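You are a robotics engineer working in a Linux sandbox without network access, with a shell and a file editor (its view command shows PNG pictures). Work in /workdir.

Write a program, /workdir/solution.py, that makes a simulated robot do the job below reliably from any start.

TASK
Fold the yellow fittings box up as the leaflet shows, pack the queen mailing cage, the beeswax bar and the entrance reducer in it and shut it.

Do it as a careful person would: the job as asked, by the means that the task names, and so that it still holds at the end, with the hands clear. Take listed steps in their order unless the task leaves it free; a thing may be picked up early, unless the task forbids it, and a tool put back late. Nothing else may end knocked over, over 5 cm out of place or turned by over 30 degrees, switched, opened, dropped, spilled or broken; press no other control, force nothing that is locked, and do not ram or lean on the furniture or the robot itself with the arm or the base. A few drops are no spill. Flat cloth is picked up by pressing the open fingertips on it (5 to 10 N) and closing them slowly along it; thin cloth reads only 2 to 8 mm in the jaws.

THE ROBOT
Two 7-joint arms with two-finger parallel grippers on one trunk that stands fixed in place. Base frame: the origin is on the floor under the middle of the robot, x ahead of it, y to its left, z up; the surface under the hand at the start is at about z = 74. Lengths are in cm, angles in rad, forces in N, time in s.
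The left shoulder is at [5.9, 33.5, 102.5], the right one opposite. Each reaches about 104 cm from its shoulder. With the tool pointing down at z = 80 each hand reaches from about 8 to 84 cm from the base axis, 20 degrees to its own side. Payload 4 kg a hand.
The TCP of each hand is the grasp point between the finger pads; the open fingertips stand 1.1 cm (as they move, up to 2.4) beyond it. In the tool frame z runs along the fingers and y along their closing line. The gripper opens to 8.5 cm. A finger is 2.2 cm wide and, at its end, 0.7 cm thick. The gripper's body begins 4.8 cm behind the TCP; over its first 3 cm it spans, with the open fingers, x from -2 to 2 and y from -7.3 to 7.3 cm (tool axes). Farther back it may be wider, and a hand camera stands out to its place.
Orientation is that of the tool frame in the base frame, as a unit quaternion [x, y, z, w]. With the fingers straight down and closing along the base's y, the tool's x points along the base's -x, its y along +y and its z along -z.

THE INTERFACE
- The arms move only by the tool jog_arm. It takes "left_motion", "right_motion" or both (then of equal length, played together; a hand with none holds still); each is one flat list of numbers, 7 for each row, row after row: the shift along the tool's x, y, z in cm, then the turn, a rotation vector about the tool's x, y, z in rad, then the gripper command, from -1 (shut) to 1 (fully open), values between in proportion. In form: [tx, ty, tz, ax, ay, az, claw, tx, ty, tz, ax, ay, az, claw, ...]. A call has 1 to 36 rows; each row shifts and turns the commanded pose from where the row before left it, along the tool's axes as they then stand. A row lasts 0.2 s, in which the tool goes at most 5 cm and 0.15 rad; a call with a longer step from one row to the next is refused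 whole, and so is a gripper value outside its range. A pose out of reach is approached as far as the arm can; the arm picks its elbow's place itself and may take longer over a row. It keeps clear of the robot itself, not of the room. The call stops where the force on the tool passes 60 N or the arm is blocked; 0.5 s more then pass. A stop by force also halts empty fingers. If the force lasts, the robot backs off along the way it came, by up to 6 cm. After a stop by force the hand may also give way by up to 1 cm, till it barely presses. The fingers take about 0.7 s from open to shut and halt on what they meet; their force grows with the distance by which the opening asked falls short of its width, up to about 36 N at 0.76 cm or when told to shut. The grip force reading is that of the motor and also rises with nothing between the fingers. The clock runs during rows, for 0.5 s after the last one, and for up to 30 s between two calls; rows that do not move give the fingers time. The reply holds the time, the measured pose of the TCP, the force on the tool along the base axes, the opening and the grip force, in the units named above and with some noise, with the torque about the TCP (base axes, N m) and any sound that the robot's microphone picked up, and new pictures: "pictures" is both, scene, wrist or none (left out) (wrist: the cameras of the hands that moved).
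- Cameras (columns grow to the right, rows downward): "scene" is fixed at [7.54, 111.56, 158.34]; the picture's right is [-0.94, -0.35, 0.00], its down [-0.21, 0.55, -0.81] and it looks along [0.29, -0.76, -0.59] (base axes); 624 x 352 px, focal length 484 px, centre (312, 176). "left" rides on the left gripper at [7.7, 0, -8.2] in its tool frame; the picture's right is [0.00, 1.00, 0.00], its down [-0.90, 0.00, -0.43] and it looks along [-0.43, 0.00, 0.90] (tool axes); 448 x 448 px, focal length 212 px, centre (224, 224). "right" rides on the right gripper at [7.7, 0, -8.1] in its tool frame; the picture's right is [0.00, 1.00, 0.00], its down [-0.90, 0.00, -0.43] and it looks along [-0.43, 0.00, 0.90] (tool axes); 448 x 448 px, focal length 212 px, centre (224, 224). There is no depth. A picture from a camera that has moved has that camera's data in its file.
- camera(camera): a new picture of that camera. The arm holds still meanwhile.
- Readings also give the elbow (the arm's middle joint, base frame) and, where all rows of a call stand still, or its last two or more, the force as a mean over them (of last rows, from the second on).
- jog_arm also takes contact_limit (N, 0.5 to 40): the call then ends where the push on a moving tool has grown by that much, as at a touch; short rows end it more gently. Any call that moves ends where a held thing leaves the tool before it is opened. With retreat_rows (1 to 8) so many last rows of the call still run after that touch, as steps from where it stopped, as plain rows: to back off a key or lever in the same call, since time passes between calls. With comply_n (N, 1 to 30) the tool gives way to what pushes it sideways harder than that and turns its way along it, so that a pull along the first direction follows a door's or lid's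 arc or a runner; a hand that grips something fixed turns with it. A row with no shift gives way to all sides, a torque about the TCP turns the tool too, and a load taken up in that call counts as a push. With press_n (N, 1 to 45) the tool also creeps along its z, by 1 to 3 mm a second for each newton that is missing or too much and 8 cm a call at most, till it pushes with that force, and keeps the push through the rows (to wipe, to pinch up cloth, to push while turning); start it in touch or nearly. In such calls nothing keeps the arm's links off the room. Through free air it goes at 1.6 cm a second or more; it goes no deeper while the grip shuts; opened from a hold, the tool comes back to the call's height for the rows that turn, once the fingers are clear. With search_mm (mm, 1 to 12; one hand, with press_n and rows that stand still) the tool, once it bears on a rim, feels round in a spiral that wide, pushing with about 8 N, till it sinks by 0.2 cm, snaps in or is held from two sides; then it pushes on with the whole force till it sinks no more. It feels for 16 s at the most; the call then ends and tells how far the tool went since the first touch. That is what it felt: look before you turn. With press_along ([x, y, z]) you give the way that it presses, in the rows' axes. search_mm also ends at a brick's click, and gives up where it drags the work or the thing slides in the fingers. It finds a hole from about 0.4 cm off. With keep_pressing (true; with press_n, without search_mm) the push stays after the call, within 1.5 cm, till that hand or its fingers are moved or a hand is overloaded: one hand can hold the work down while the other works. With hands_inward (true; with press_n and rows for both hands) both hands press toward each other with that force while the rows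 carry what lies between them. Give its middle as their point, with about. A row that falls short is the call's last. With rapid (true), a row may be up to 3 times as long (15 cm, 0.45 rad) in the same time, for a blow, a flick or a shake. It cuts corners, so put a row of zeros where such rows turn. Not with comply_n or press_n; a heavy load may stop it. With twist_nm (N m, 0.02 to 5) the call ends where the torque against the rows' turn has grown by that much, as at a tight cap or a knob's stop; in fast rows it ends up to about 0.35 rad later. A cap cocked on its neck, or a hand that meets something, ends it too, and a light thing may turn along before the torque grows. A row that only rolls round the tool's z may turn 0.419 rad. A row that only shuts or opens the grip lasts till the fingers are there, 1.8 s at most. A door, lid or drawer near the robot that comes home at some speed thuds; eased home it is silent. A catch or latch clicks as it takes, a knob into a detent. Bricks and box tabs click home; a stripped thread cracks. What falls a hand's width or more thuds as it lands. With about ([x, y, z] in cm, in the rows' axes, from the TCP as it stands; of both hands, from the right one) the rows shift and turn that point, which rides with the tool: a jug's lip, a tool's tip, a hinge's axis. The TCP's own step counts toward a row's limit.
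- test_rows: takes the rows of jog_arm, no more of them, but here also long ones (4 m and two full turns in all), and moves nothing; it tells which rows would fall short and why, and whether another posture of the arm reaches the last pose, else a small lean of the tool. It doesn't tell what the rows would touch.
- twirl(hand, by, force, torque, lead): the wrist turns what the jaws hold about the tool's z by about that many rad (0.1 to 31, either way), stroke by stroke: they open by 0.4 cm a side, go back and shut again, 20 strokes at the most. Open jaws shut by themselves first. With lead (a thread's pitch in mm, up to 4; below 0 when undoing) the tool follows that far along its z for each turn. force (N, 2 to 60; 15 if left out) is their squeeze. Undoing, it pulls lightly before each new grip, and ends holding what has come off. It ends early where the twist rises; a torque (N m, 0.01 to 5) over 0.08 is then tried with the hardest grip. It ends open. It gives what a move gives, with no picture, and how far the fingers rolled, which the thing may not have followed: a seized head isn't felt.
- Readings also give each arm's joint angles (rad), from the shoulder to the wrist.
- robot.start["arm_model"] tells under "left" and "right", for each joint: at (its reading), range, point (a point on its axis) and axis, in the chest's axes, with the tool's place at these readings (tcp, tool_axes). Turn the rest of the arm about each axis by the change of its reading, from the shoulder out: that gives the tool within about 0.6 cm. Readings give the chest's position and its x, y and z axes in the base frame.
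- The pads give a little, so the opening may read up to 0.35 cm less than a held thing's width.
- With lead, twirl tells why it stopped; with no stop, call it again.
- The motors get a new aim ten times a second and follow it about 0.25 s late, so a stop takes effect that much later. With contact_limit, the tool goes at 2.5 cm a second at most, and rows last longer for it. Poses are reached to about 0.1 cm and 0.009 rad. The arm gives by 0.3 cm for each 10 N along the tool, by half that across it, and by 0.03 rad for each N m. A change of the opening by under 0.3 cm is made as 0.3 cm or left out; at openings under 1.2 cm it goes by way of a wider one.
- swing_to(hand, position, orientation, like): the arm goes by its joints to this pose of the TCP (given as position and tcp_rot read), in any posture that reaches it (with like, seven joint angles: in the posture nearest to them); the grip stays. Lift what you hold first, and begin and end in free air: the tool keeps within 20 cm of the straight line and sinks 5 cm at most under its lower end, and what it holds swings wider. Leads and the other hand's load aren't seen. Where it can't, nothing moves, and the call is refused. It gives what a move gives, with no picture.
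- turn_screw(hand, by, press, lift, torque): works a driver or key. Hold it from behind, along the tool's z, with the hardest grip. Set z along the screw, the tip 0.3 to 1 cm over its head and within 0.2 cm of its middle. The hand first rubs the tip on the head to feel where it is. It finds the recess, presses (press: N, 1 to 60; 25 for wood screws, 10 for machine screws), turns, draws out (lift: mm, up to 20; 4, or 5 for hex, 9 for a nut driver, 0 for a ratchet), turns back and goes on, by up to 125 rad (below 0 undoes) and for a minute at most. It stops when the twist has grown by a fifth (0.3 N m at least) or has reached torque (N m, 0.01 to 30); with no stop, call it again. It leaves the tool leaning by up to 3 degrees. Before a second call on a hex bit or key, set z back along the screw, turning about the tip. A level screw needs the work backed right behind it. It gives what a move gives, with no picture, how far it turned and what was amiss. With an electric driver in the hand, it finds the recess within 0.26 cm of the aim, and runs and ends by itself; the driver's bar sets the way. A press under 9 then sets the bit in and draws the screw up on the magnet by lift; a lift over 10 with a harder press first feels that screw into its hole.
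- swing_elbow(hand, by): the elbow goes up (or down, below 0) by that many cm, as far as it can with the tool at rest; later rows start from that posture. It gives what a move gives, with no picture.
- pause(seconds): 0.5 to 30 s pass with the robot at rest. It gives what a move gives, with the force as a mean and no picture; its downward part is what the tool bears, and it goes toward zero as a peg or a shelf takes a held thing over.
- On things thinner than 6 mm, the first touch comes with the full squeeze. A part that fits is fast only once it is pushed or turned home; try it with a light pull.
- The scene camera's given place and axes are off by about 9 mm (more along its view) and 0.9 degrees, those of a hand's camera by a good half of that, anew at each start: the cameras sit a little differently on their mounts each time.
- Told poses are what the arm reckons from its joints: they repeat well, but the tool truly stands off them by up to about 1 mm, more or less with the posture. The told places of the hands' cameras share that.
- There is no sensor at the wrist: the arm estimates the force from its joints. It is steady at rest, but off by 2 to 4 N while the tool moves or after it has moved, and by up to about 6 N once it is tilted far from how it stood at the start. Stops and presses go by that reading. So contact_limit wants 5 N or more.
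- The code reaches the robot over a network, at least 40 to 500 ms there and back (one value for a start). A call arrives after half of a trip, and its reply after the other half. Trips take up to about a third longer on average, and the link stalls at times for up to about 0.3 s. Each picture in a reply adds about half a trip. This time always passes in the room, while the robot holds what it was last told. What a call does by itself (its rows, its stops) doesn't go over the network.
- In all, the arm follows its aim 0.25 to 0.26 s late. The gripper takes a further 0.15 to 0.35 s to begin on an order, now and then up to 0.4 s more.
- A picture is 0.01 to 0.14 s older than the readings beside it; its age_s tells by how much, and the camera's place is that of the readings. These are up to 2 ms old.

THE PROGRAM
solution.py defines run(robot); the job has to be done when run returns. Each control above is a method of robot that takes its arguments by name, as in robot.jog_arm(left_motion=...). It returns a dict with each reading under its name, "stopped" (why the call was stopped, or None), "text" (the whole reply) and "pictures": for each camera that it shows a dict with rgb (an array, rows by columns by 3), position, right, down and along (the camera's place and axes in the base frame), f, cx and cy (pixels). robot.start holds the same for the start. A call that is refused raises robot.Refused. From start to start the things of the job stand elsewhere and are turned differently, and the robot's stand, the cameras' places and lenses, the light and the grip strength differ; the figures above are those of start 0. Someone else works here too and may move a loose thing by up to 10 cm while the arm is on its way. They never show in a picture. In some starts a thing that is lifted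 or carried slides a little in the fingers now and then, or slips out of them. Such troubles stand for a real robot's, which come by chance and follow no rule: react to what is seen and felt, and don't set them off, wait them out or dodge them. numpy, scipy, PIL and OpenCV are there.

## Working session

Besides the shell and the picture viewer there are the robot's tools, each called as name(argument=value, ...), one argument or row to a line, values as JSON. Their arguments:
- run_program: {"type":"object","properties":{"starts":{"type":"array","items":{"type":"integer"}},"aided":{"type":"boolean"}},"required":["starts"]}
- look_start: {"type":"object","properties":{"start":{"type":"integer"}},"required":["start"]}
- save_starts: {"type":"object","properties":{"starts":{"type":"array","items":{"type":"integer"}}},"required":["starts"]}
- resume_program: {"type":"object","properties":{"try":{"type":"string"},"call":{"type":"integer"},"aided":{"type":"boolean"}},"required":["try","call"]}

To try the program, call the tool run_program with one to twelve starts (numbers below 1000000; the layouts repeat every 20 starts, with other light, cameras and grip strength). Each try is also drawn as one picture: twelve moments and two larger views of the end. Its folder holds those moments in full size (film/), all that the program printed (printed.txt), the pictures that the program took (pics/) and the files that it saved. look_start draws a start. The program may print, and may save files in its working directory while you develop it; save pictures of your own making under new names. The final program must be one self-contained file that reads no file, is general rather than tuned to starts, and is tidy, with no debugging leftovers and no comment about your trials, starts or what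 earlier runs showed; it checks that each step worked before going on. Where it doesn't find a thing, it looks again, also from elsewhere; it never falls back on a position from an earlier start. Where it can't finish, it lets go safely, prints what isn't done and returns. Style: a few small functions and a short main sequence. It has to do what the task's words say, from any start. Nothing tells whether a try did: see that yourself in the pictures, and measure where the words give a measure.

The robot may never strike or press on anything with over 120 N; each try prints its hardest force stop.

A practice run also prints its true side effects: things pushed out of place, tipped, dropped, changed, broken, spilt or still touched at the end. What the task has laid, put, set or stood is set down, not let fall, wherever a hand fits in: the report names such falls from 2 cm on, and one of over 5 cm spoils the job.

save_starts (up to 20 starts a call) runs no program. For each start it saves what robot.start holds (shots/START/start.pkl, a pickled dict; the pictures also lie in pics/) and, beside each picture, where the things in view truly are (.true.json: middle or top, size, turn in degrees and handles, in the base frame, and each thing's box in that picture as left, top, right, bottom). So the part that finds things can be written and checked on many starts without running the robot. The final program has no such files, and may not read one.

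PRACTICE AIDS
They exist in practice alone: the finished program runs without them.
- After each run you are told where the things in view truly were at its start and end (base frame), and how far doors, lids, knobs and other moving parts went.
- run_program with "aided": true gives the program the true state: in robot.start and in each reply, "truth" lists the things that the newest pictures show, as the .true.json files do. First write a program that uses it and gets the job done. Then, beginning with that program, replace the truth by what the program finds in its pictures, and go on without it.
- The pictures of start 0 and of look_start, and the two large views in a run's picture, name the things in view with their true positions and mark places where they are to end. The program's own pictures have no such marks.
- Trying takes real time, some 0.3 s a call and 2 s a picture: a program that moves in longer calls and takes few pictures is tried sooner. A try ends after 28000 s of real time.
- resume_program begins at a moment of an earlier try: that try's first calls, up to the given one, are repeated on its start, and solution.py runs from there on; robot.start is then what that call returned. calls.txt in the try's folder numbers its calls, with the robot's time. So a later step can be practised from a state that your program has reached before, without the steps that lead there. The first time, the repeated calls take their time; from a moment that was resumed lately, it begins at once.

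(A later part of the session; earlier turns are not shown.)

View /workdir/pics/leaf8.png

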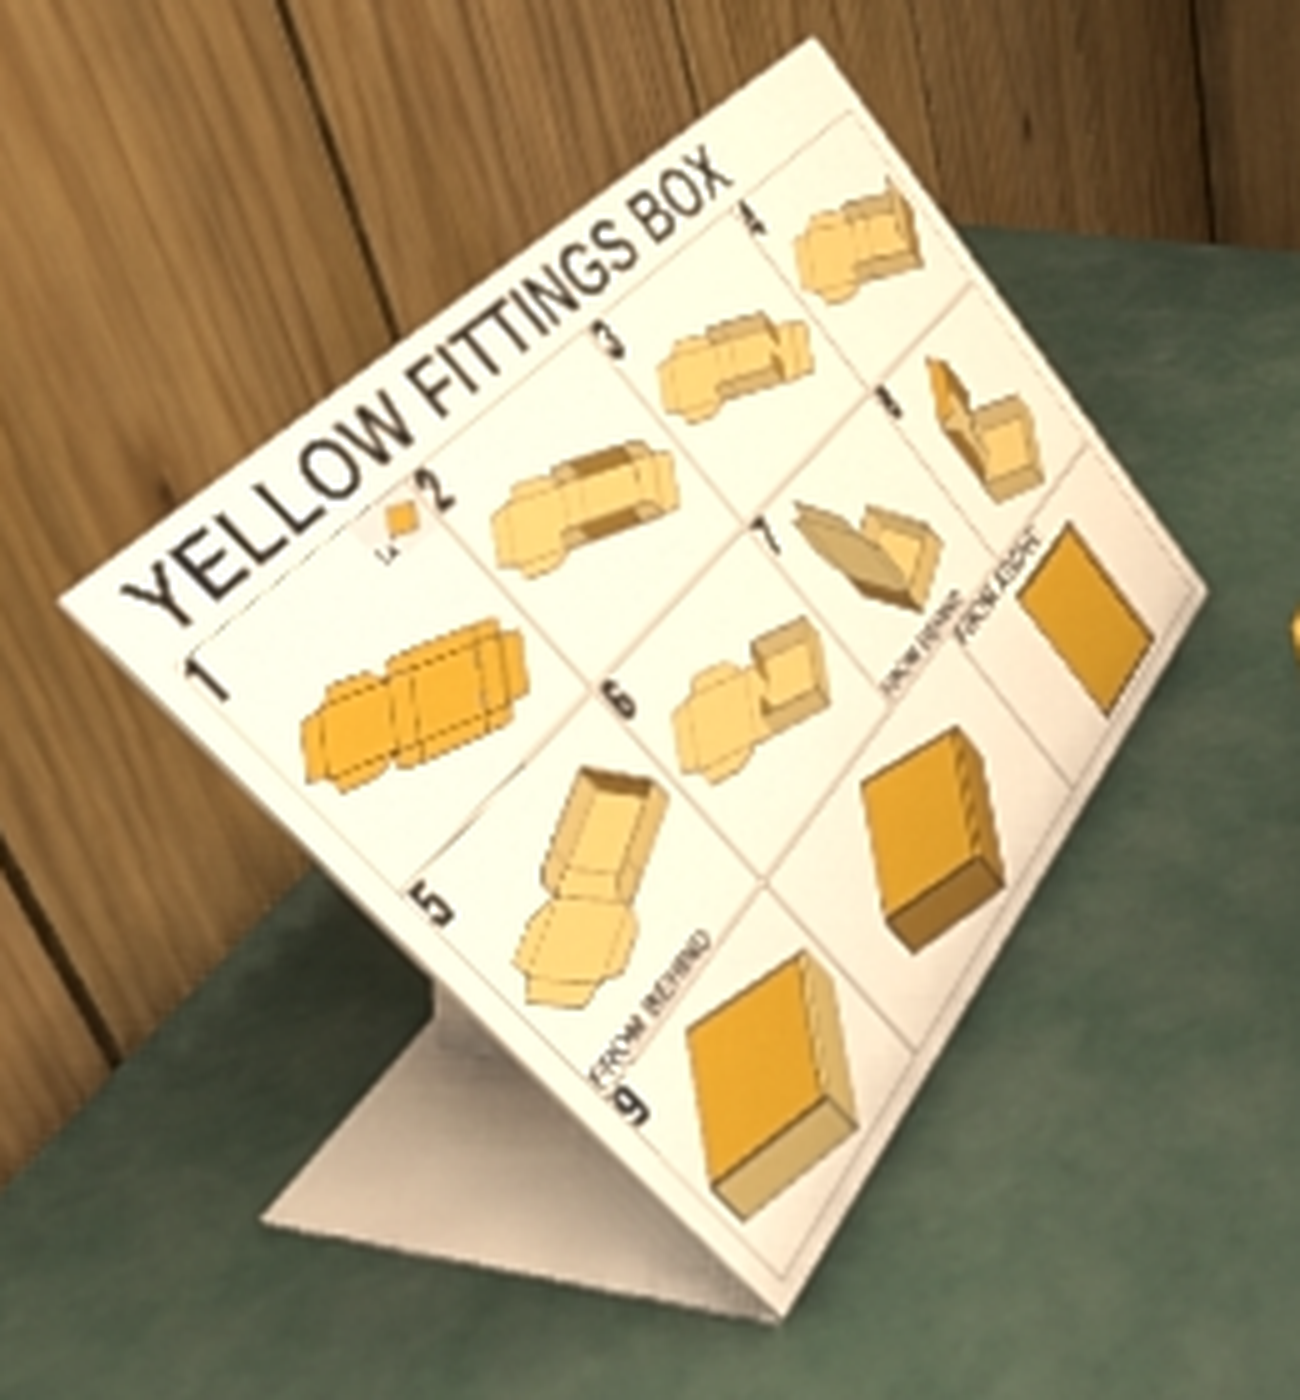

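View /workdir/pics/lefts.png

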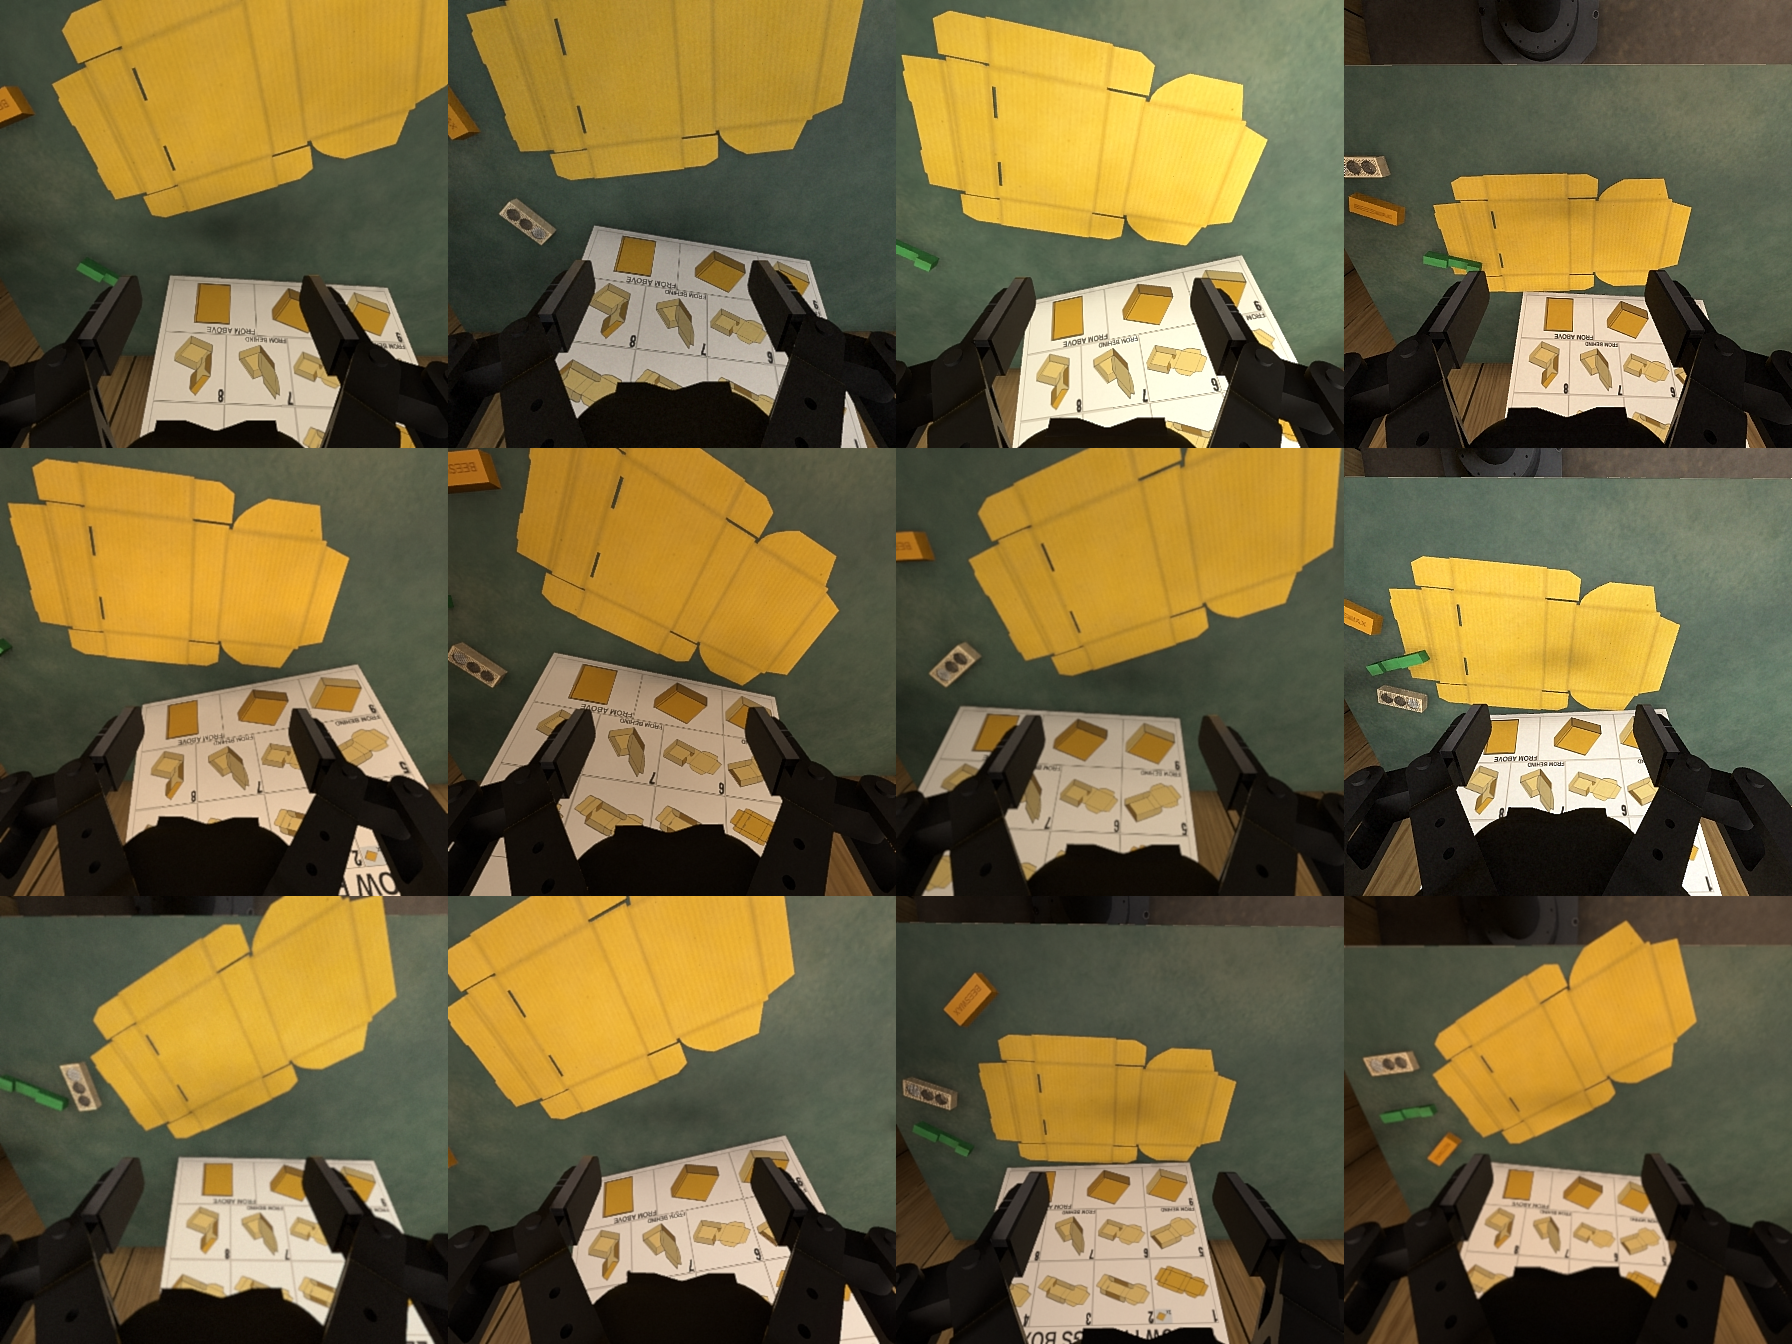

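```bash
mkdir -p /workdir/dev; cd /workdir; cat > dev/lib0.py <<'E'
import numpy as np, cv2, pickle
from scipy.spatial.transform import Rotation as Rot
np.set_printoptions(precision=2, suppress=True, linewidth=160)
def unit(v):
    v=np.asarray(v,float); return v/np.linalg.norm(v)
def frame(z,y):
    z=unit(z); y=unit(np.asarray(y,float)-z*np.dot(y,z)); return np.column_stack([np.cross(y,z),y,z])
DOWN=frame([0,0,-1],[0,1,0])
class Bot:
    def __init__(s,robot):
        s.r=robot; s.last=robot.start
        s.cmd={h:s.pose(h) for h in('left','right')}
        s.g={h:1.0 for h in('left','right')}
    def pose(s,h):
        return np.array(s.last[h+'_position'],float),Rot.from_quat(s.last[h+'_tcp_rot']).as_matrix()
    def go(s,h,p,R=None,g=None,step=4.0,ang=0.14,**kw):
        p0,R0=s.pose(h); p=np.array(p,float); R=R0 if R is None else R
        if g is not None: s.g[h]=g
        rv=Rot.from_matrix(R0.T@R).as_rotvec()
        n=int(max(1,np.ceil(np.linalg.norm(p-p0)/step),np.ceil(np.linalg.norm(rv)/ang)))
        rows=[];Rc=R0
        for i in range(n):
            rows+=list(Rc.T@(p-p0)/n)+list(rv/n)+[s.g[h]]
            Rc=Rc@Rot.from_rotvec(rv/n).as_matrix()
        for i in range(0,len(rows),36*7):
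            s.last=s.r.jog_arm(**{h+'_motion':[float(v) for v in rows[i:i+36*7]]},**kw)
        q,Q=s.pose(h)
        print(h,'->',p,'at',q,'rot err %.3f'%Rot.from_matrix(Q.T@R).magnitude(),'F',s.last[h+'_force'],s.last['stopped'])
        return s.last
E
cat dev/lib0.py > solution.py; cat >> solution.py <<'E'
def run(robot):
    b=Bot(robot)
    r=b.go('left',[46,22,100],DOWN,pictures='wrist')
    print(r['text'])
    b.go('right',[45,-35,102],DOWN)
    yaw=np.radians(-4)
    Z=Rot.from_euler('z',yaw).as_matrix()
    n=Z@np.array([-0.81,0,0.59]); u=Z@np.array([0.59,0,0.81]); l=Z@np.array([0,1,0])
    c=np.array([75.7,13.1,87.3])
    R=frame(-n,l)
    b.go('left',c+14*n+6*u,R,pictures='both')
    for v in (13,6,0):
        for w in (10,-10):
            b.go('left',c+6*n+v*u+w*l,R,pictures='wrist')
    b.go('left',c+16*n+6*u,R)
    b.go('left',[50,22,100],DOWN)
    for g in (0.5,0,-0.5,-0.8,-1):
        b.go('left',[50,22,100],DOWN,g=g)
        r=b.go('left',[50,22,100],DOWN,g=g,pictures='both')
        print(r['left_grip_width'])
E
```

```text
(no output)
```

run_program(
  starts=[6],
  aided=true,
)

```text
start 6: the program ran to its end; ended at 40 s after 21 calls; force stops 0; side effects: none; picture: runs/002_start6/film.png
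truly, at the start (base frame, cm): yellow fittings box middle [42.0, 21.0, 74.1], turned 19.0 degrees; queen mailing cage middle [55.9, -5.0, 75.0], turned -53.0 degrees; yellow fittings box inside top [41.9, 21.2, 74.3], turned 19.0 degrees; beeswax bar middle [38.6, -7.6, 74.9], turned -87.0 degrees; entrance reducer middle [34.0, -19.5, 74.9], turned -14.0 degrees; yellow fittings box right side middle [52.5, 24.6, 74.1], turned to 0.0 degrees (shut 90.0, open 0.0); yellow fittings box right front ear middle [55.8, 14.8, 74.1], turned to -0.0 degrees (shut 90.0, open 0.0); yellow fittings box right back ear middle [49.3, 34.0, 74.1], turned to 0.0 degrees (shut 90.0, open 0.0); yellow fittings box front wall middle [45.2, 11.5, 74.1], turned to -0.0 degrees (shut 90.0, open 0.0); yellow fittings box back wall middle [38.8, 30.6, 74.1], turned to -0.0 degrees (shut 90.0, open 0.0); yellow fittings box wall top middle [46.1, 8.9, 74.1], turned to -0.0 degrees (shut 90.0, open 0.0); yellow fittings box inner wall middle [47.0, 6.3, 74.1], turned to 0.0 degrees (shut 90.0, open 0.0); yellow fittings box left side middle [31.5, 17.5, 74.1], turned to 0.0 degrees (shut 90.0, open 0.0); fittings box leaflet middle [75.7, 13.1, 87.3], turned -94.0 degrees; yellow fittings box right lid wing middle [45.1, 43.1, 74.1], turned to 0.0 degrees (shut 90.0, open 0.0); yellow fittings box left front ear middle [34.8, 7.8, 74.1], turned to -0.0 degrees (shut 90.0, open 0.0)
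truly, at the end (base frame, cm): yellow fittings box middle [42.0, 21.0, 74.1], turned 19.0 degrees; queen mailing cage middle [55.9, -5.0, 75.0], turned -53.0 degrees; yellow fittings box inside top [41.9, 21.2, 74.3], turned 19.0 degrees; beeswax bar middle [38.6, -7.6, 74.9], turned -87.0 degrees; entrance reducer middle [34.0, -19.5, 74.9], turned -14.0 degrees; yellow fittings box right side middle [52.5, 24.6, 74.1], turned to 0.0 degrees (shut 90.0, open 0.0); yellow fittings box right front ear middle [55.8, 14.8, 74.1], turned to -0.0 degrees (shut 90.0, open 0.0); yellow fittings box front wall middle [45.2, 11.5, 74.1], turned to -0.0 degrees (shut 90.0, open 0.0); yellow fittings box right back ear middle [49.3, 34.0, 74.1], turned to 0.0 degrees (shut 90.0, open 0.0); yellow fittings box wall top middle [46.1, 8.9, 74.1], turned to -0.0 degrees (shut 90.0, open 0.0); yellow fittings box back wall middle [38.8, 30.6, 74.1], turned to -0.0 degrees (shut 90.0, open 0.0); yellow fittings box inner wall middle [47.0, 6.3, 74.1], turned to 0.0 degrees (shut 90.0, open 0.0); fittings box leaflet middle [75.7, 13.1, 87.3], turned -94.0 degrees; yellow fittings box left side middle [31.5, 17.5, 74.1], turned to 0.0 degrees (shut 90.0, open 0.0); yellow fittings box left front ear middle [34.8, 7.8, 74.1], turned to -0.0 degrees (shut 90.0, open 0.0); yellow fittings box right lid wing middle [45.1, 43.1, 74.1], turned to 0.0 degrees (shut 90.0, open 0.0)
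truly, parts that move: yellow fittings box right side turns from 90 (shut) to 0 (open) degrees: 0 at the start, 0 to 0 on the way, 0 at the end; yellow fittings box right front ear turns from 90 (shut) to 0 (open) degrees: -0 at the start, -0 to -0 on the way, -0 at the end; yellow fittings box right back ear turns from 90 (shut) to 0 (open) degrees: 0 at the start, 0 to 0 on the way, 0 at the end; yellow fittings box front wall turns from 90 (shut) to 0 (open) degrees: -0 at the start, -0 to -0 on the way, -0 at the end; yellow fittings box back wall turns from 90 (shut) to 0 (open) degrees: -0 at the start, -0 to -0 on the way, -0 at the end; yellow fittings box wall top turns from 90 (shut) to 0 (open) degrees: -0 at the start, -0 to -0 on the way, -0 at the end; yellow fittings box inner wall turns from 90 (shut) to 0 (open) degrees: 0 at the start, 0 to 0 on the way, 0 at the end; yellow fittings box left side turns from 90 (shut) to 0 (open) degrees: 0 at the start, 0 to 0 on the way, 0 at the end
 -1.3, -0.7]
left_torque: [0.37, 0.08, 0.08]
left_grip_width: 8.53
left_gripper_force: 0.1
left_joint angles: [-0.36, 0.44, -0.906, 1.634, 0.36, 1.244, 2.524]
left_elbow: [22.11, 39.9, 140.8]
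right_position: [52.09, -15.34, 101.08]
right_tcp_rot: [0.0, 1.0, 0.002, 0.0]
right_force: [-0.7, -0.1, -0.1]
right_torque: [0.01, -0.01, -0.08]
right_grip_width: 8.53
right_gripper_force: 0.0
right_joint angles: [-0.051, 0.565, -0.712, 1.344, 0.363, 1.361, 2.485]
right_elbow: [28.08, -34.79, 138.2]
left joints allow a turn about the tool's z of: [1.222, -6.109]
chest position: [-0.01, -0.01, 102.47]
chest axes: [[1.0, 0.0, 0.0], [0.0, 1.0, 0.0], [0.0, 0.0, 1.0]]
right -> [ 45. -35. 102.] at [ 44.99 -35.04 102.  ] rot err 0.006 F [0.5, -0.1, 0.0] None
left -> [ 67.92  13.64 100.42] at [ 67.9   13.49 100.33] rot err 0.008 F [-2.2, -0.3, -0.6] None
left -> [ 79.2   22.88 101.37] at [ 79.11  22.99 101.46] rot err 0.005 F [-1.8, -1.2, -1.6] None
left -> [ 77.81   2.93 101.37] at [ 77.91   3.04 101.43] rot err 0.003 F [-2.2, -2.9, -1.5] None
left -> [75.08 23.17 95.7 ] at [75.12 23.1  95.67] rot err 0.003 F [-1.5, -0.1, 1.3] None
left -> [73.69  3.22 95.7 ] at [73.55  3.12 95.59] rot err 0.008 F [-1.7, -0.7, -0.9] None
left -> [71.55 23.41 90.84] at [71.58 23.5  90.85] rot err 0.004 F [-1.9, -2.1, -0.5] None
left -> [70.15  3.46 90.84] at [70.15  3.48 90.93] rot err 0.005 F [-1.1, -0.7, -2.1] None
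left -> [ 66.3   13.76 101.6 ] at [ 66.35  13.8  101.6 ] rot err 0.004 F [-1.5, -1.8, -0.6] None
left -> [ 50.  22. 100.] at [50.01 21.86 99.99] rot err 0.007 F [-1.4, -0.7, -0.7] None
left -> [ 50.  22. 100.] at [50.07 22.04 99.97] rot err 0.010 F [-1.3, -1.5, -0.9] None
left -> [ 50.  22. 100.] at [49.97 22.03 99.94] rot err 0.007 F [-1.8, -1.7, -1.3] None
6.45
left -> [ 50.  22. 100.] at [ 49.96  22.03 100.07] rot err 0.007 F [-1.5, -0.3, -0.7] None
left -> [ 50.  22. 100.] at [49.98 21.93 99.95] rot err 0.003 F [-2.1, 1.5, -1.1] None
4.24
left -> [ 50.  22. 100.] at [ 50.04  22.08 100.06] rot err 0.004 F [-2.1, 0.1, -0.4] None
left -> [ 50.  22. 100.] at [49.99 21.92 99.98] rot err 0.007 F [-1.3, 1.5, -1.9] None
2.13
left -> [ 50.  22. 100.] at [50.01 22.01 99.95] rot err 0.008 F [-0.3, -1.0, -0.7] None
left -> [ 50.  22. 100.] at [ 50.01  22.   100.05] rot err 0.006 F [-0.7, -0.2, 0.0] None
0.88
left -> [ 50.  22. 100.] at [ 49.99  22.01 100.04] rot err 0.007 F [-1.1, -1.5, -1.0] None
left -> [ 50.  22. 100.] at [49.99 22.   99.94] rot err 0.010 F [-0.5, 1.0, -0.4] None
0.0
```

```bash
cd /workdir; ls runs/002_start6 runs/002_start6/*; cat runs/002_start6/calls.txt | head; head -30 runs/002_start6/printed.txt
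```

```text
runs/002_start6/calls.txt
runs/002_start6/film.png
runs/002_start6/printed.txt
runs/002_start6/solution.py

runs/002_start6:
calls.txt
film
film.png
pics
printed.txt
solution.py

runs/002_start6/film:
00_0s.png
01_6s.png
02_12s.png
03_17s.png
04_23s.png
05_28s.png
06_28s.png
07_31s.png
08_34s.png
09_37s.png
10_40s.png
11_40s.png

runs/002_start6/pics:
000_left.json
000_left.png
000_right.json
000_right.png
000_scene.json
000_scene.png
001_left.json
001_left.png
003_left.json
003_left.png
003_scene.json
003_scene.png
004_left.json
004_left.png
005_left.json
005_left.png
007_left.json
007_left.png
008_left.json
008_left.png
010_left.json
010_left.png
011_left.json
011_left.png
016_left.json
016_left.png
016_scene.json
016_scene.png
018_left.json
018_left.png
018_scene.json
018_scene.png
020_left.json
020_left.png
020_scene.json
020_scene.png
022_left.json
022_left.png
022_scene.json
022_scene.png
024_left.json
024_left.png
024_scene.json
024_scene.png
1 1.4 s jog_arm
2 3.7 s jog_arm
3 6.5 s jog_arm
4 8.5 s jog_arm
5 11.6 s jog_arm
6 14.6 s jog_arm
7 16.8 s jog_arm
8 19.2 s jog_arm
9 21.3 s jog_arm
10 23.1 s jog_arm
left -> [ 46.  22. 100.] at [46.05 22.04 99.97] rot err 0.003 F [0.0, -1.3, -0.7] None
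time_s: 1.4
left_position: [46.05, 22.04, 99.97]
left_tcp_rot: [-0.001, 1.0, -0.001, 0.0]
left_force: [0.0, -1.3, -0.7]
left_torque: [0.37, 0.08, 0.08]
left_grip_width: 8.53
left_gripper_force: 0.1
left_joint angles: [-0.36, 0.44, -0.906, 1.634, 0.36, 1.244, 2.524]
left_elbow: [22.11, 39.9, 140.8]
right_position: [52.09, -15.34, 101.08]
right_tcp_rot: [0.0, 1.0, 0.002, 0.0]
right_force: [-0.7, -0.1, -0.1]
right_torque: [0.01, -0.01, -0.08]
right_grip_width: 8.53
right_gripper_force: 0.0
right_joint angles: [-0.051, 0.565, -0.712, 1.344, 0.363, 1.361, 2.485]
right_elbow: [28.08, -34.79, 138.2]
left joints allow a turn about the tool's z of: [1.222, -6.109]
chest position: [-0.01, -0.01, 102.47]
chest axes: [[1.0, 0.0, 0.0], [0.0, 1.0, 0.0], [0.0, 0.0, 1.0]]
right -> [ 45. -35. 102.] at [ 44.99 -35.04 102.  ] rot err 0.006 F [0.5, -0.1, 0.0] None
left -> [ 67.92  13.64 100.42] at [ 67.9   13.49 100.33] rot err 0.008 F [-2.2, -0.3, -0.6] None
left -> [ 79.2   22.88 101.37] at [ 79.11  22.99 101.46] rot err 0.005 F [-1.8, -1.2, -1.6] None
left -> [ 77.81   2.93 101.37] at [ 77.91   3.04 101.43] rot err 0.003 F [-2.2, -2.9, -1.5] None
left -> [75.08 23.17 95.7 ] at [75.12 23.1  95.67] rot err 0.003 F [-1.5, -0.1, 1.3] None
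left -> [73.69  3.22 95.7 ] at [73.55  3.12 95.59] rot err 0.008 F [-1.7, -0.7, -0.9] None
left -> [71.55 23.41 90.84] at [71.58 23.5  90.85] rot err 0.004 F [-1.9, -2.1, -0.5] None
left -> [70.15  3.46 90.84] at [70.15  3.48 90.93] rot err 0.005 F [-1.1, -0.7, -2.1] None
left -> [ 66.3   13.76 101.6 ] at [ 66.35  13.8  101.6 ] rot err 0.004 F [-1.5, -1.8, -0.6] None
```

View /workdir/runs/002_start6/film.png

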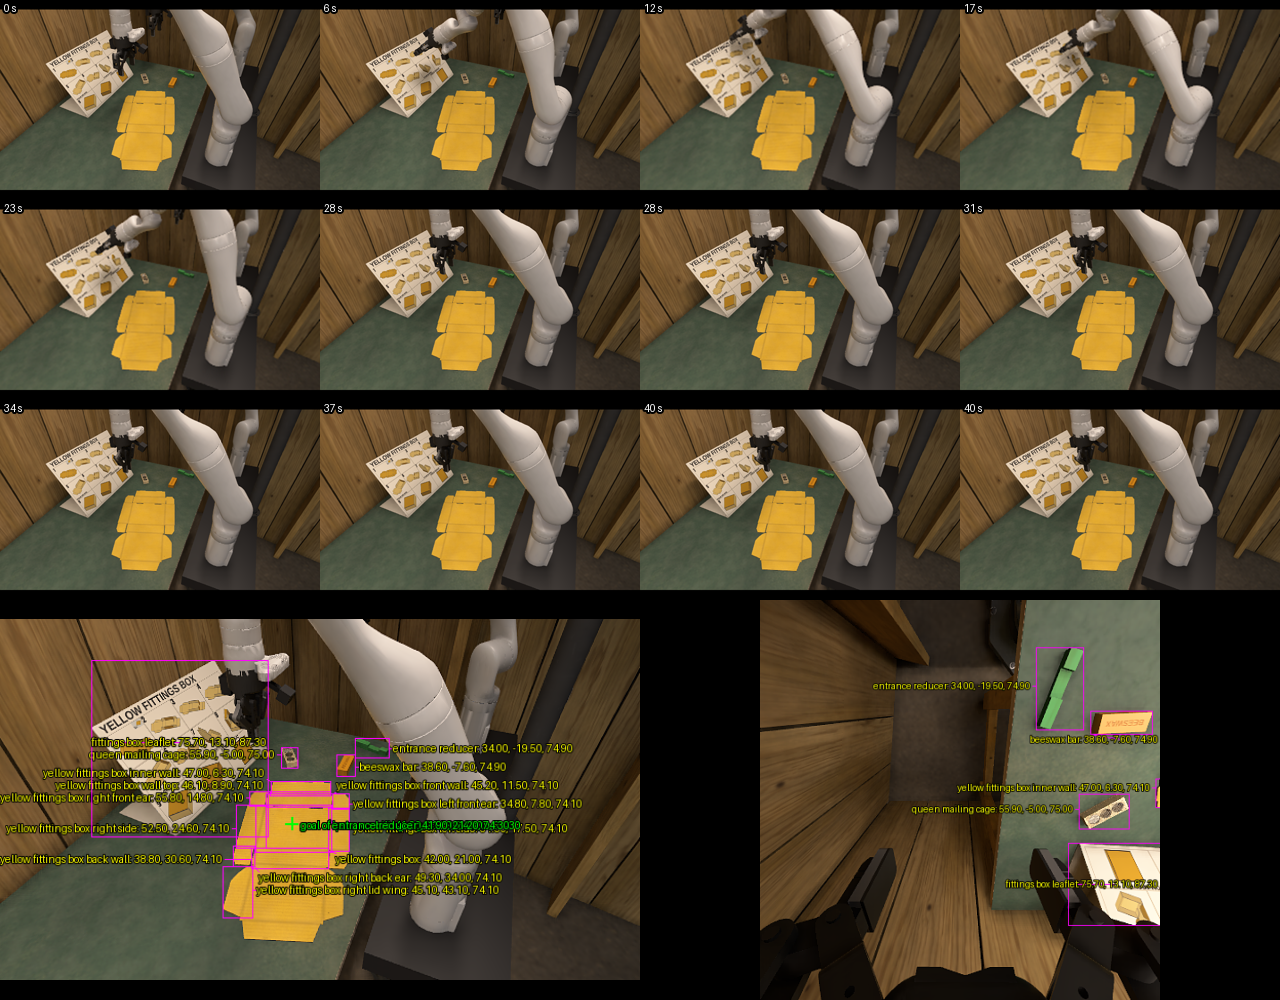

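```bash
cd /workdir; cat > dev/rect.py <<'E'
import numpy as np, cv2, json
def load(f):
    c=json.load(open(f+'.json')); c={k:np.array(v) for k,v in c.items()}; c['bgr']=cv2.imread(f+'.png'); return c
def proj(c,P):
    d=P-c['position']; z=d@c['along']
    return np.stack([c['cx']+c['f']*(d@c['right'])/z,c['cy']+c['f']*(d@c['down'])/z],-1)
def rect(c,o,ex,ey,w,h,s):
    u,v=np.meshgrid(np.arange(int(w*s))/s,np.arange(int(h*s))/s)
    uv=proj(c,o+u[...,None]*ex+v[...,None]*ey).astype(np.float32)
    return cv2.remap(c['bgr'],uv[...,0]-0.5,uv[...,1]-0.5,cv2.INTER_CUBIC)
E
python3 - <<'E'
import sys; sys.path.insert(0,'dev')
from rect import *
from scipy.spatial.transform import Rotation as Rot
Z=Rot.from_euler('z',np.radians(-4)).as_matrix()
n=Z@np.array([-0.588,0,0.809]);
n=Z@np.array([-0.81,0,0.59]); u=Z@np.array([0.59,0,0.81]); l=Z@np.array([0,1,0])
c0=np.array([75.7,13.1,87.3])
rows=[]
for fs,v in ((('004','005'),13),(('007','008'),4),(('010','011'),-4.5)):
    r=[]
    for f,w in zip(fs,(22,1)):
        c=load(f'runs/002_start6/pics/{f}_left')
        r.append(rect(c,c0+v*u+w*l,-l,-u,23,11.5,40))
    rows.append(np.hstack(r))
cv2.imwrite('pics/leaflet.png',np.vstack(rows))
E
```

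```text
(no output)
```

View /workdir/pics/leaflet.png

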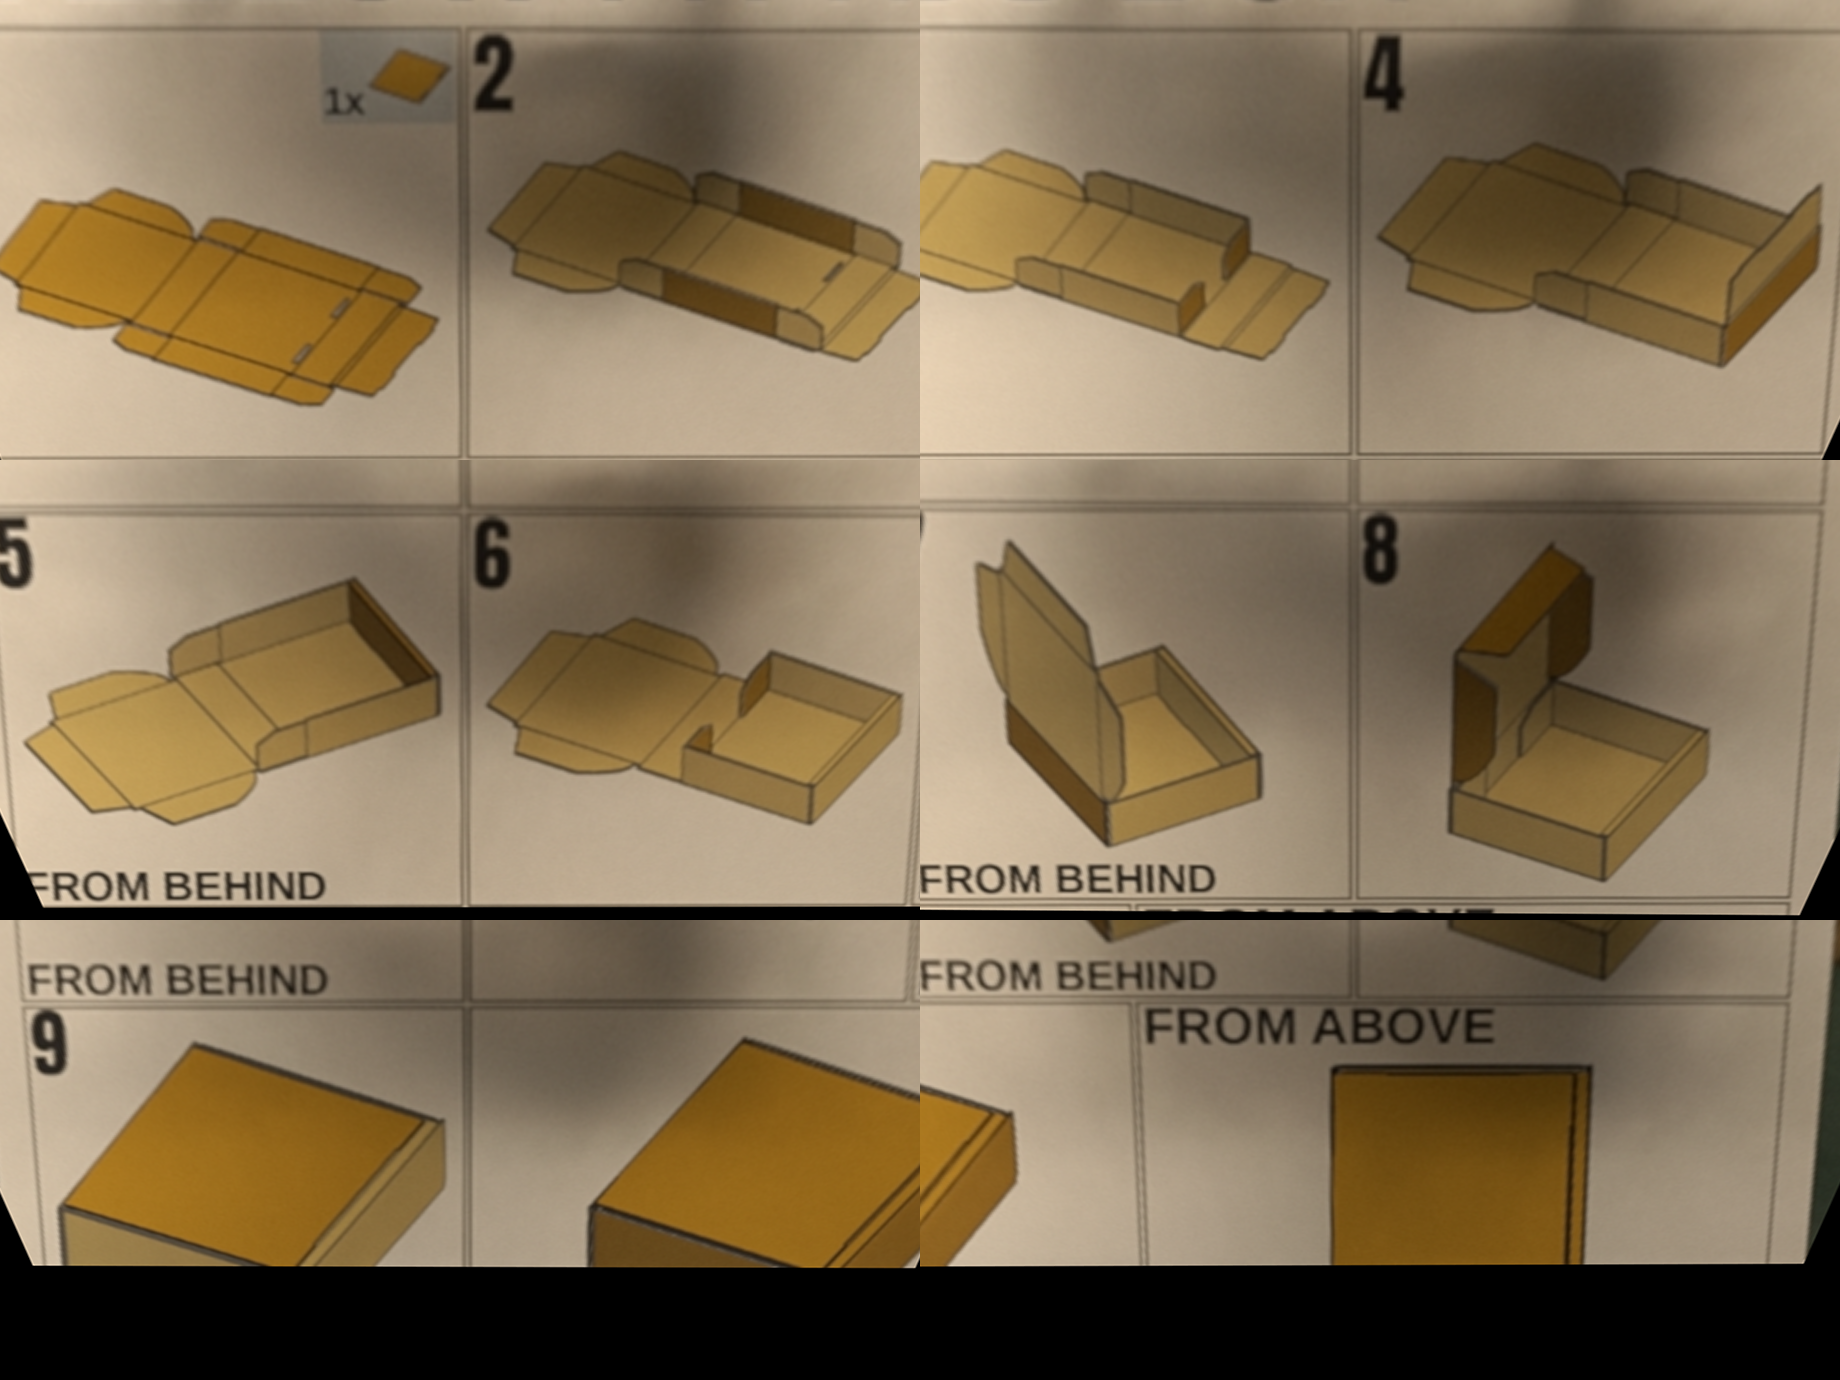

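```bash
cd /workdir; cat > dev/lib1.py <<'E'
import numpy as np, cv2, pickle
from scipy.spatial.transform import Rotation as Rot
np.set_printoptions(precision=2, suppress=True, linewidth=160)
HANDS=('left','right')
def unit(v):
    v=np.asarray(v,float); return v/np.linalg.norm(v)
def frame(z,y):
    z=unit(z); y=unit(np.asarray(y,float)-z*np.dot(y,z)); return np.column_stack([np.cross(y,z),y,z])
def rot(axis,deg): return Rot.from_rotvec(unit(axis)*np.radians(deg)).as_matrix()
DOWN=frame([0,0,-1],[0,1,0])
class Bot:
    def __init__(s,robot):
        s.r=robot; s.last=robot.start
        s.cmd={h:s.pose(h) for h in HANDS}
        s.g={h:float(np.clip(s.last[h+'_grip_width']/4.26-1,-1,1)) for h in HANDS}
        s.truth={}
        s.note()
    def note(s):
        for t in s.last.get('truth',[]) or []: s.truth[t['name'].replace('yellow fittings box','').strip() or 'box']=t
    def pose(s,h):
        return np.array(s.last[h+'_position'],float),Rot.from_quat(s.last[h+'_tcp_rot']).as_matrix()
    def rows(s,h,way,step,ang):
        p0,R0=s.cmd[h]; rows=[]
        for p,R,g in way:
            p=np.array(p,float); R=R0 if R is None else R
            if g is not None: s.g[h]=g
            rv=Rot.from_matrix(R0.T@R).as_rotvec()
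            n=int(max(1,np.ceil(np.linalg.norm(p-p0)/step),np.ceil(np.linalg.norm(rv)/ang)))
            Rc=R0
            for i in range(n):
                rows.append(list(Rc.T@(p-p0)/n)+list(rv/n)+[s.g[h]])
                Rc=Rc@Rot.from_rotvec(rv/n).as_matrix()
            p0,R0=p,R
        s.cmd[h]=(p0,R0)
        return rows
    def path(s,h,way,step=4.0,ang=0.14,tag='',**kw):
        rows=s.rows(h,way,step,ang)
        for i in range(0,len(rows),36):
            k=dict(kw)
            if i+36<len(rows): k.pop('pictures',None)
            s.last=s.r.jog_arm(**{h+'_motion':[float(v) for r in rows[i:i+36] for v in r]},**k)
            if s.last['stopped']: break
        q,Q=s.pose(h); p,R=s.cmd[h]
        print(tag,h,'at',q,'err',q-p,'%.3f'%Rot.from_matrix(Q.T@R).magnitude(),'F',s.last[h+'_force'],'w',s.last[h+'_grip_width'],s.last['stopped'] or '')
        if s.last['stopped'] or 'press_n' in kw: s.cmd[h]=(q,R)
        s.note()
        return s.last
    def go(s,h,p,R=None,g=None,**kw): return s.path(h,[(p,R,g)],**kw)
E
cat dev/lib1.py > solution.py; cat >> solution.py <<'E'
def run(robot):
    b=Bot(robot)
    h='right'
    b.go('left',[42,17,103],DOWN,pictures='wrist')
    b.go(h,[45,-26,85],DOWN)
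    for g in (1,0.5,0,-0.5,-1):
        b.go(h,[45,-26,77.2],DOWN,g=g); b.go(h,[45,-26,77.2],DOWN,g=g)
        r=b.go(h,[45,-26,74],step=0.15,contact_limit=5,tag='touch')
        if g==1: print(r['text'])
        p=b.pose(h)[0]
        b.go(h,p,tag='zero'); b.go(h,p,tag='zero')
        b.go(h,p-[0,0,0.2],tag='deeper');b.go(h,p-[0,0,0.2],tag='zero');b.go(h,p-[0,0,0.4],tag='deeper')
        b.go(h,[45,-26,77.2],tag='up')
    b.go(h,[45,-26,90])
    for k in range(4):
        b.go(h,[55,-20,95],rot([1,1,0],25)@DOWN); b.go(h,[45,-26,90],DOWN)
    for p in ([42,5,92],[42,17,92],[42,32,92],[52,32,92],[52,17,92],[52,5,92]):
        b.go('left',p,DOWN,pictures='wrist')
    print(b.truth['box'])
E
```

```text
(no output)
```

run_program(
  starts=[4],
  aided=true,
)

```text
start 4: the program ran to its end; ended at 73 s after 62 calls; force stops 0; side effects: none; picture: runs/003_start4/film.png
truly, at the start (base frame, cm): yellow fittings box middle [47.4, 15.6, 74.1], turned -6.0 degrees; queen mailing cage middle [33.2, -6.2, 75.0], turned -26.0 degrees; yellow fittings box inside top [47.5, 15.8, 74.3], turned -6.0 degrees; beeswax bar middle [46.7, -16.1, 74.9], turned -89.0 degrees; entrance reducer middle [60.6, -15.0, 74.9], turned -58.0 degrees; yellow fittings box back wall middle [48.4, 25.6, 74.1], turned to -0.0 degrees (shut 90.0, open 0.0); yellow fittings box right back ear middle [59.4, 24.5, 74.1], turned to 0.0 degrees (shut 90.0, open 0.0); yellow fittings box lid middle [49.4, 35.1, 74.1], turned to 0.0 degrees (shut 90.0, open 0.0); yellow fittings box right lid wing middle [59.4, 34.5, 74.1], turned to 0.0 degrees (shut 90.0, open 0.0); fittings box leaflet middle [75.2, 34.6, 87.3], turned -77.0 degrees; yellow fittings box right side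 middle [58.5, 14.5, 74.1], turned to 0.0 degrees (shut 90.0, open 0.0); yellow fittings box left back ear middle [37.4, 26.7, 74.1], turned to 0.0 degrees (shut 90.0, open 0.0); yellow fittings box left lid wing middle [39.4, 36.4, 74.1], turned to 0.0 degrees (shut 90.0, open 0.0); yellow fittings box lid flap middle [50.3, 44.2, 74.1], turned to 0.0 degrees (shut 90.0, open 0.0); yellow fittings box inner wall middle [45.9, 0.2, 74.1], turned to 0.0 degrees (shut 90.0, open 0.0); yellow fittings box left side middle [36.4, 16.7, 74.1], turned to 0.0 degrees (shut 90.0, open 0.0)
truly, at the end (base frame, cm): yellow fittings box middle [47.4, 15.6, 74.1], turned -6.0 degrees; queen mailing cage middle [33.2, -6.2, 75.0], turned -26.0 degrees; yellow fittings box inside top [47.5, 15.8, 74.3], turned -6.0 degrees; beeswax bar middle [46.7, -16.1, 74.9], turned -89.0 degrees; entrance reducer middle [60.6, -15.0, 74.9], turned -58.0 degrees; yellow fittings box front wall middle [46.5, 5.6, 74.1], turned to -0.0 degrees (shut 90.0, open 0.0); yellow fittings box right front ear middle [57.4, 4.3, 74.1], turned to -0.0 degrees (shut 90.0, open 0.0); yellow fittings box wall top middle [46.2, 2.9, 74.1], turned to -0.0 degrees (shut 90.0, open 0.0); yellow fittings box inner wall middle [45.9, 0.2, 74.1], turned to 0.0 degrees (shut 90.0, open 0.0); yellow fittings box right side middle [58.5, 14.5, 74.1], turned to 0.0 degrees (shut 90.0, open 0.0); yellow fittings box left front ear middle [35.4, 6.5, 74.1], turned to -0.0 degrees (shut 90.0, open 0.0); yellow fittings box left side middle [36.4, 16.7, 74.1], turned to 0.0 degrees (shut 90.0, open 0.0); yellow fittings box right back ear middle [59.4, 24.5, 74.1], turned to 0.0 degrees (shut 90.0, open 0.0); yellow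 fittings box back wall middle [48.4, 25.6, 74.1], turned to -0.0 degrees (shut 90.0, open 0.0); yellow fittings box left back ear middle [37.4, 26.7, 74.1], turned to 0.0 degrees (shut 90.0, open 0.0); yellow fittings box lid middle [49.4, 35.1, 74.1], turned to 0.0 degrees (shut 90.0, open 0.0)
truly, parts that move: yellow fittings box back wall turns from 90 (shut) to 0 (open) degrees: -0 at the start, -0 to -0 on the way, -0 at the end; yellow fittings box right back ear turns from 90 (shut) to 0 (open) degrees: 0 at the start, 0 to 0 on the way, 0 at the end; yellow fittings box lid turns from 90 (shut) to 0 (open) degrees: 0 at the start, 0 to 0 on the way, 0 at the end; yellow fittings box right lid wing turns from 90 (shut) to 0 (open) degrees: 0 at the start, 0 to 0 on the way, 0 at the end; yellow fittings box right side turns from 90 (shut) to 0 (open) degrees: 0 at the start, 0 to 0 on the way, 0 at the end; yellow fittings box left back ear turns from 90 (shut) to 0 (open) degrees: 0 at the start, 0 to 0 on the way, 0 at the end; yellow fittings box left lid wing turns from 90 (shut) to 0 (open) degrees: 0 at the start, 0 to 0 on the way, 0 at the end; yellow fittings box lid flap turns from 90 (shut) to 0 (open) degrees: 0 at the start, 0 to 0 on the way, 0 at the end
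-25.99  77.2 ] err [-0.06  0.01  0.  ] 0.003 F [-0.3, -0.9, 0.0] w 2.13 
 right at [ 44.96 -25.98  77.2 ] err [-0.04  0.02  0.  ] 0.003 F [-0.4, -1.2, 0.0] w 0.0 
 right at [ 44.96 -25.99  77.2 ] err [-0.04  0.01  0.  ] 0.003 F [-0.5, -1.1, -0.1] w 0.0 
touch right at [ 45.   -25.98  76.38] err [0.   0.02 2.38] 0.003 F [0.2, -0.1, 0.9] w 0.0 stopped in row 7 (right hand): the force on the tool changed by as much as was asked; the commanded pose now lies on the row's line, as far along as the tool got
zero right at [ 45.   -25.98  76.38] err [0. 0. 0.] 0.003 F [-0.1, 0.0, 0.6] w 0.0 
zero right at [ 45.   -25.98  76.38] err [0. 0. 0.] 0.003 F [0.1, -0.1, 0.5] w 0.0 
deeper right at [ 45.   -25.98  76.37] err [0.   0.   0.19] 0.003 F [-0.9, -0.4, 4.8] w 0.0 
zero right at [ 45.   -25.98  76.37] err [0.   0.   0.19] 0.003 F [-0.9, -0.5, 4.9] w 0.0 
deeper right at [ 45.   -25.98  76.37] err [0.   0.   0.39] 0.003 F [-1.8, -0.7, 9.7] w 0.0 
up right at [ 44.95 -25.99  77.24] err [-0.05  0.01  0.04] 0.003 F [0.9, -1.5, -1.1] w 0.0 
 right at [ 44.94 -26.02  90.  ] err [-0.06 -0.02  0.  ] 0.007 F [0.5, -1.7, 0.0] w 0.0 
 right at [ 54.96 -20.07  95.01] err [-0.04 -0.07  0.01] 0.008 F [-0.2, -0.4, 0.1] w 0.0 
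 right at [ 45.01 -25.94  90.01] err [0.01 0.06 0.01] 0.006 F [2.1, 0.0, -0.5] w 0.0 
 right at [ 55.06 -20.03  94.95] err [ 0.06 -0.03 -0.05] 0.002 F [0.8, -1.3, -1.6] w 0.0 
 right at [ 45.06 -25.98  90.  ] err [0.06 0.02 0.  ] 0.003 F [1.6, -0.6, -0.7] w 0.0 
 right at [ 55.02 -20.02  94.95] err [ 0.02 -0.02 -0.05] 0.004 F [1.9, -1.4, -0.2] w 0.0 
 right at [ 44.99 -25.95  90.01] err [-0.01  0.05  0.01] 0.003 F [0.9, -0.9, 1.0] w 0.0 
 right at [ 55.01 -20.    95.  ] err [0.01 0.   0.  ] 0.005 F [0.0, 0.3, 0.2] w 0.0 
 right at [ 44.97 -26.07  89.94] err [-0.03 -0.07 -0.06] 0.002 F [0.4, -1.1, 0.6] w 0.0 
 left at [41.98  4.98 92.  ] err [-0.02 -0.02  0.  ] 0.000 F [-0.6, 3.3, -0.4] w 8.51 
 left at [41.92 17.04 91.99] err [-0.08  0.04 -0.01] 0.007 F [-3.0, 0.3, -1.1] w 8.51 
 left at [42.01 32.02 91.92] err [ 0.01  0.02 -0.08] 0.007 F [-0.2, 0.9, -0.7] w 8.51 
 left at [51.96 31.99 91.9 ] err [-0.04 -0.01 -0.1 ] 0.002 F [-1.2, 0.4, 0.2] w 8.51 
 left at [52.   17.03 91.99] err [ 0.    0.03 -0.01] 0.003 F [-1.4, 3.3, -1.4] w 8.51 
 left at [51.97  4.98 91.98] err [-0.03 -0.02 -0.02] 0.003 F [-2.6, 3.3, -0.3] w 8.51 
{'name': 'yellow fittings box', 'centre': [47.4, 15.6, 74.1], 'size': [17.3, 15.3, 0.3], 'yaw': -6.0, 'tilt': 0, 'foot_top_z': [74.0, 74.3]}
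```

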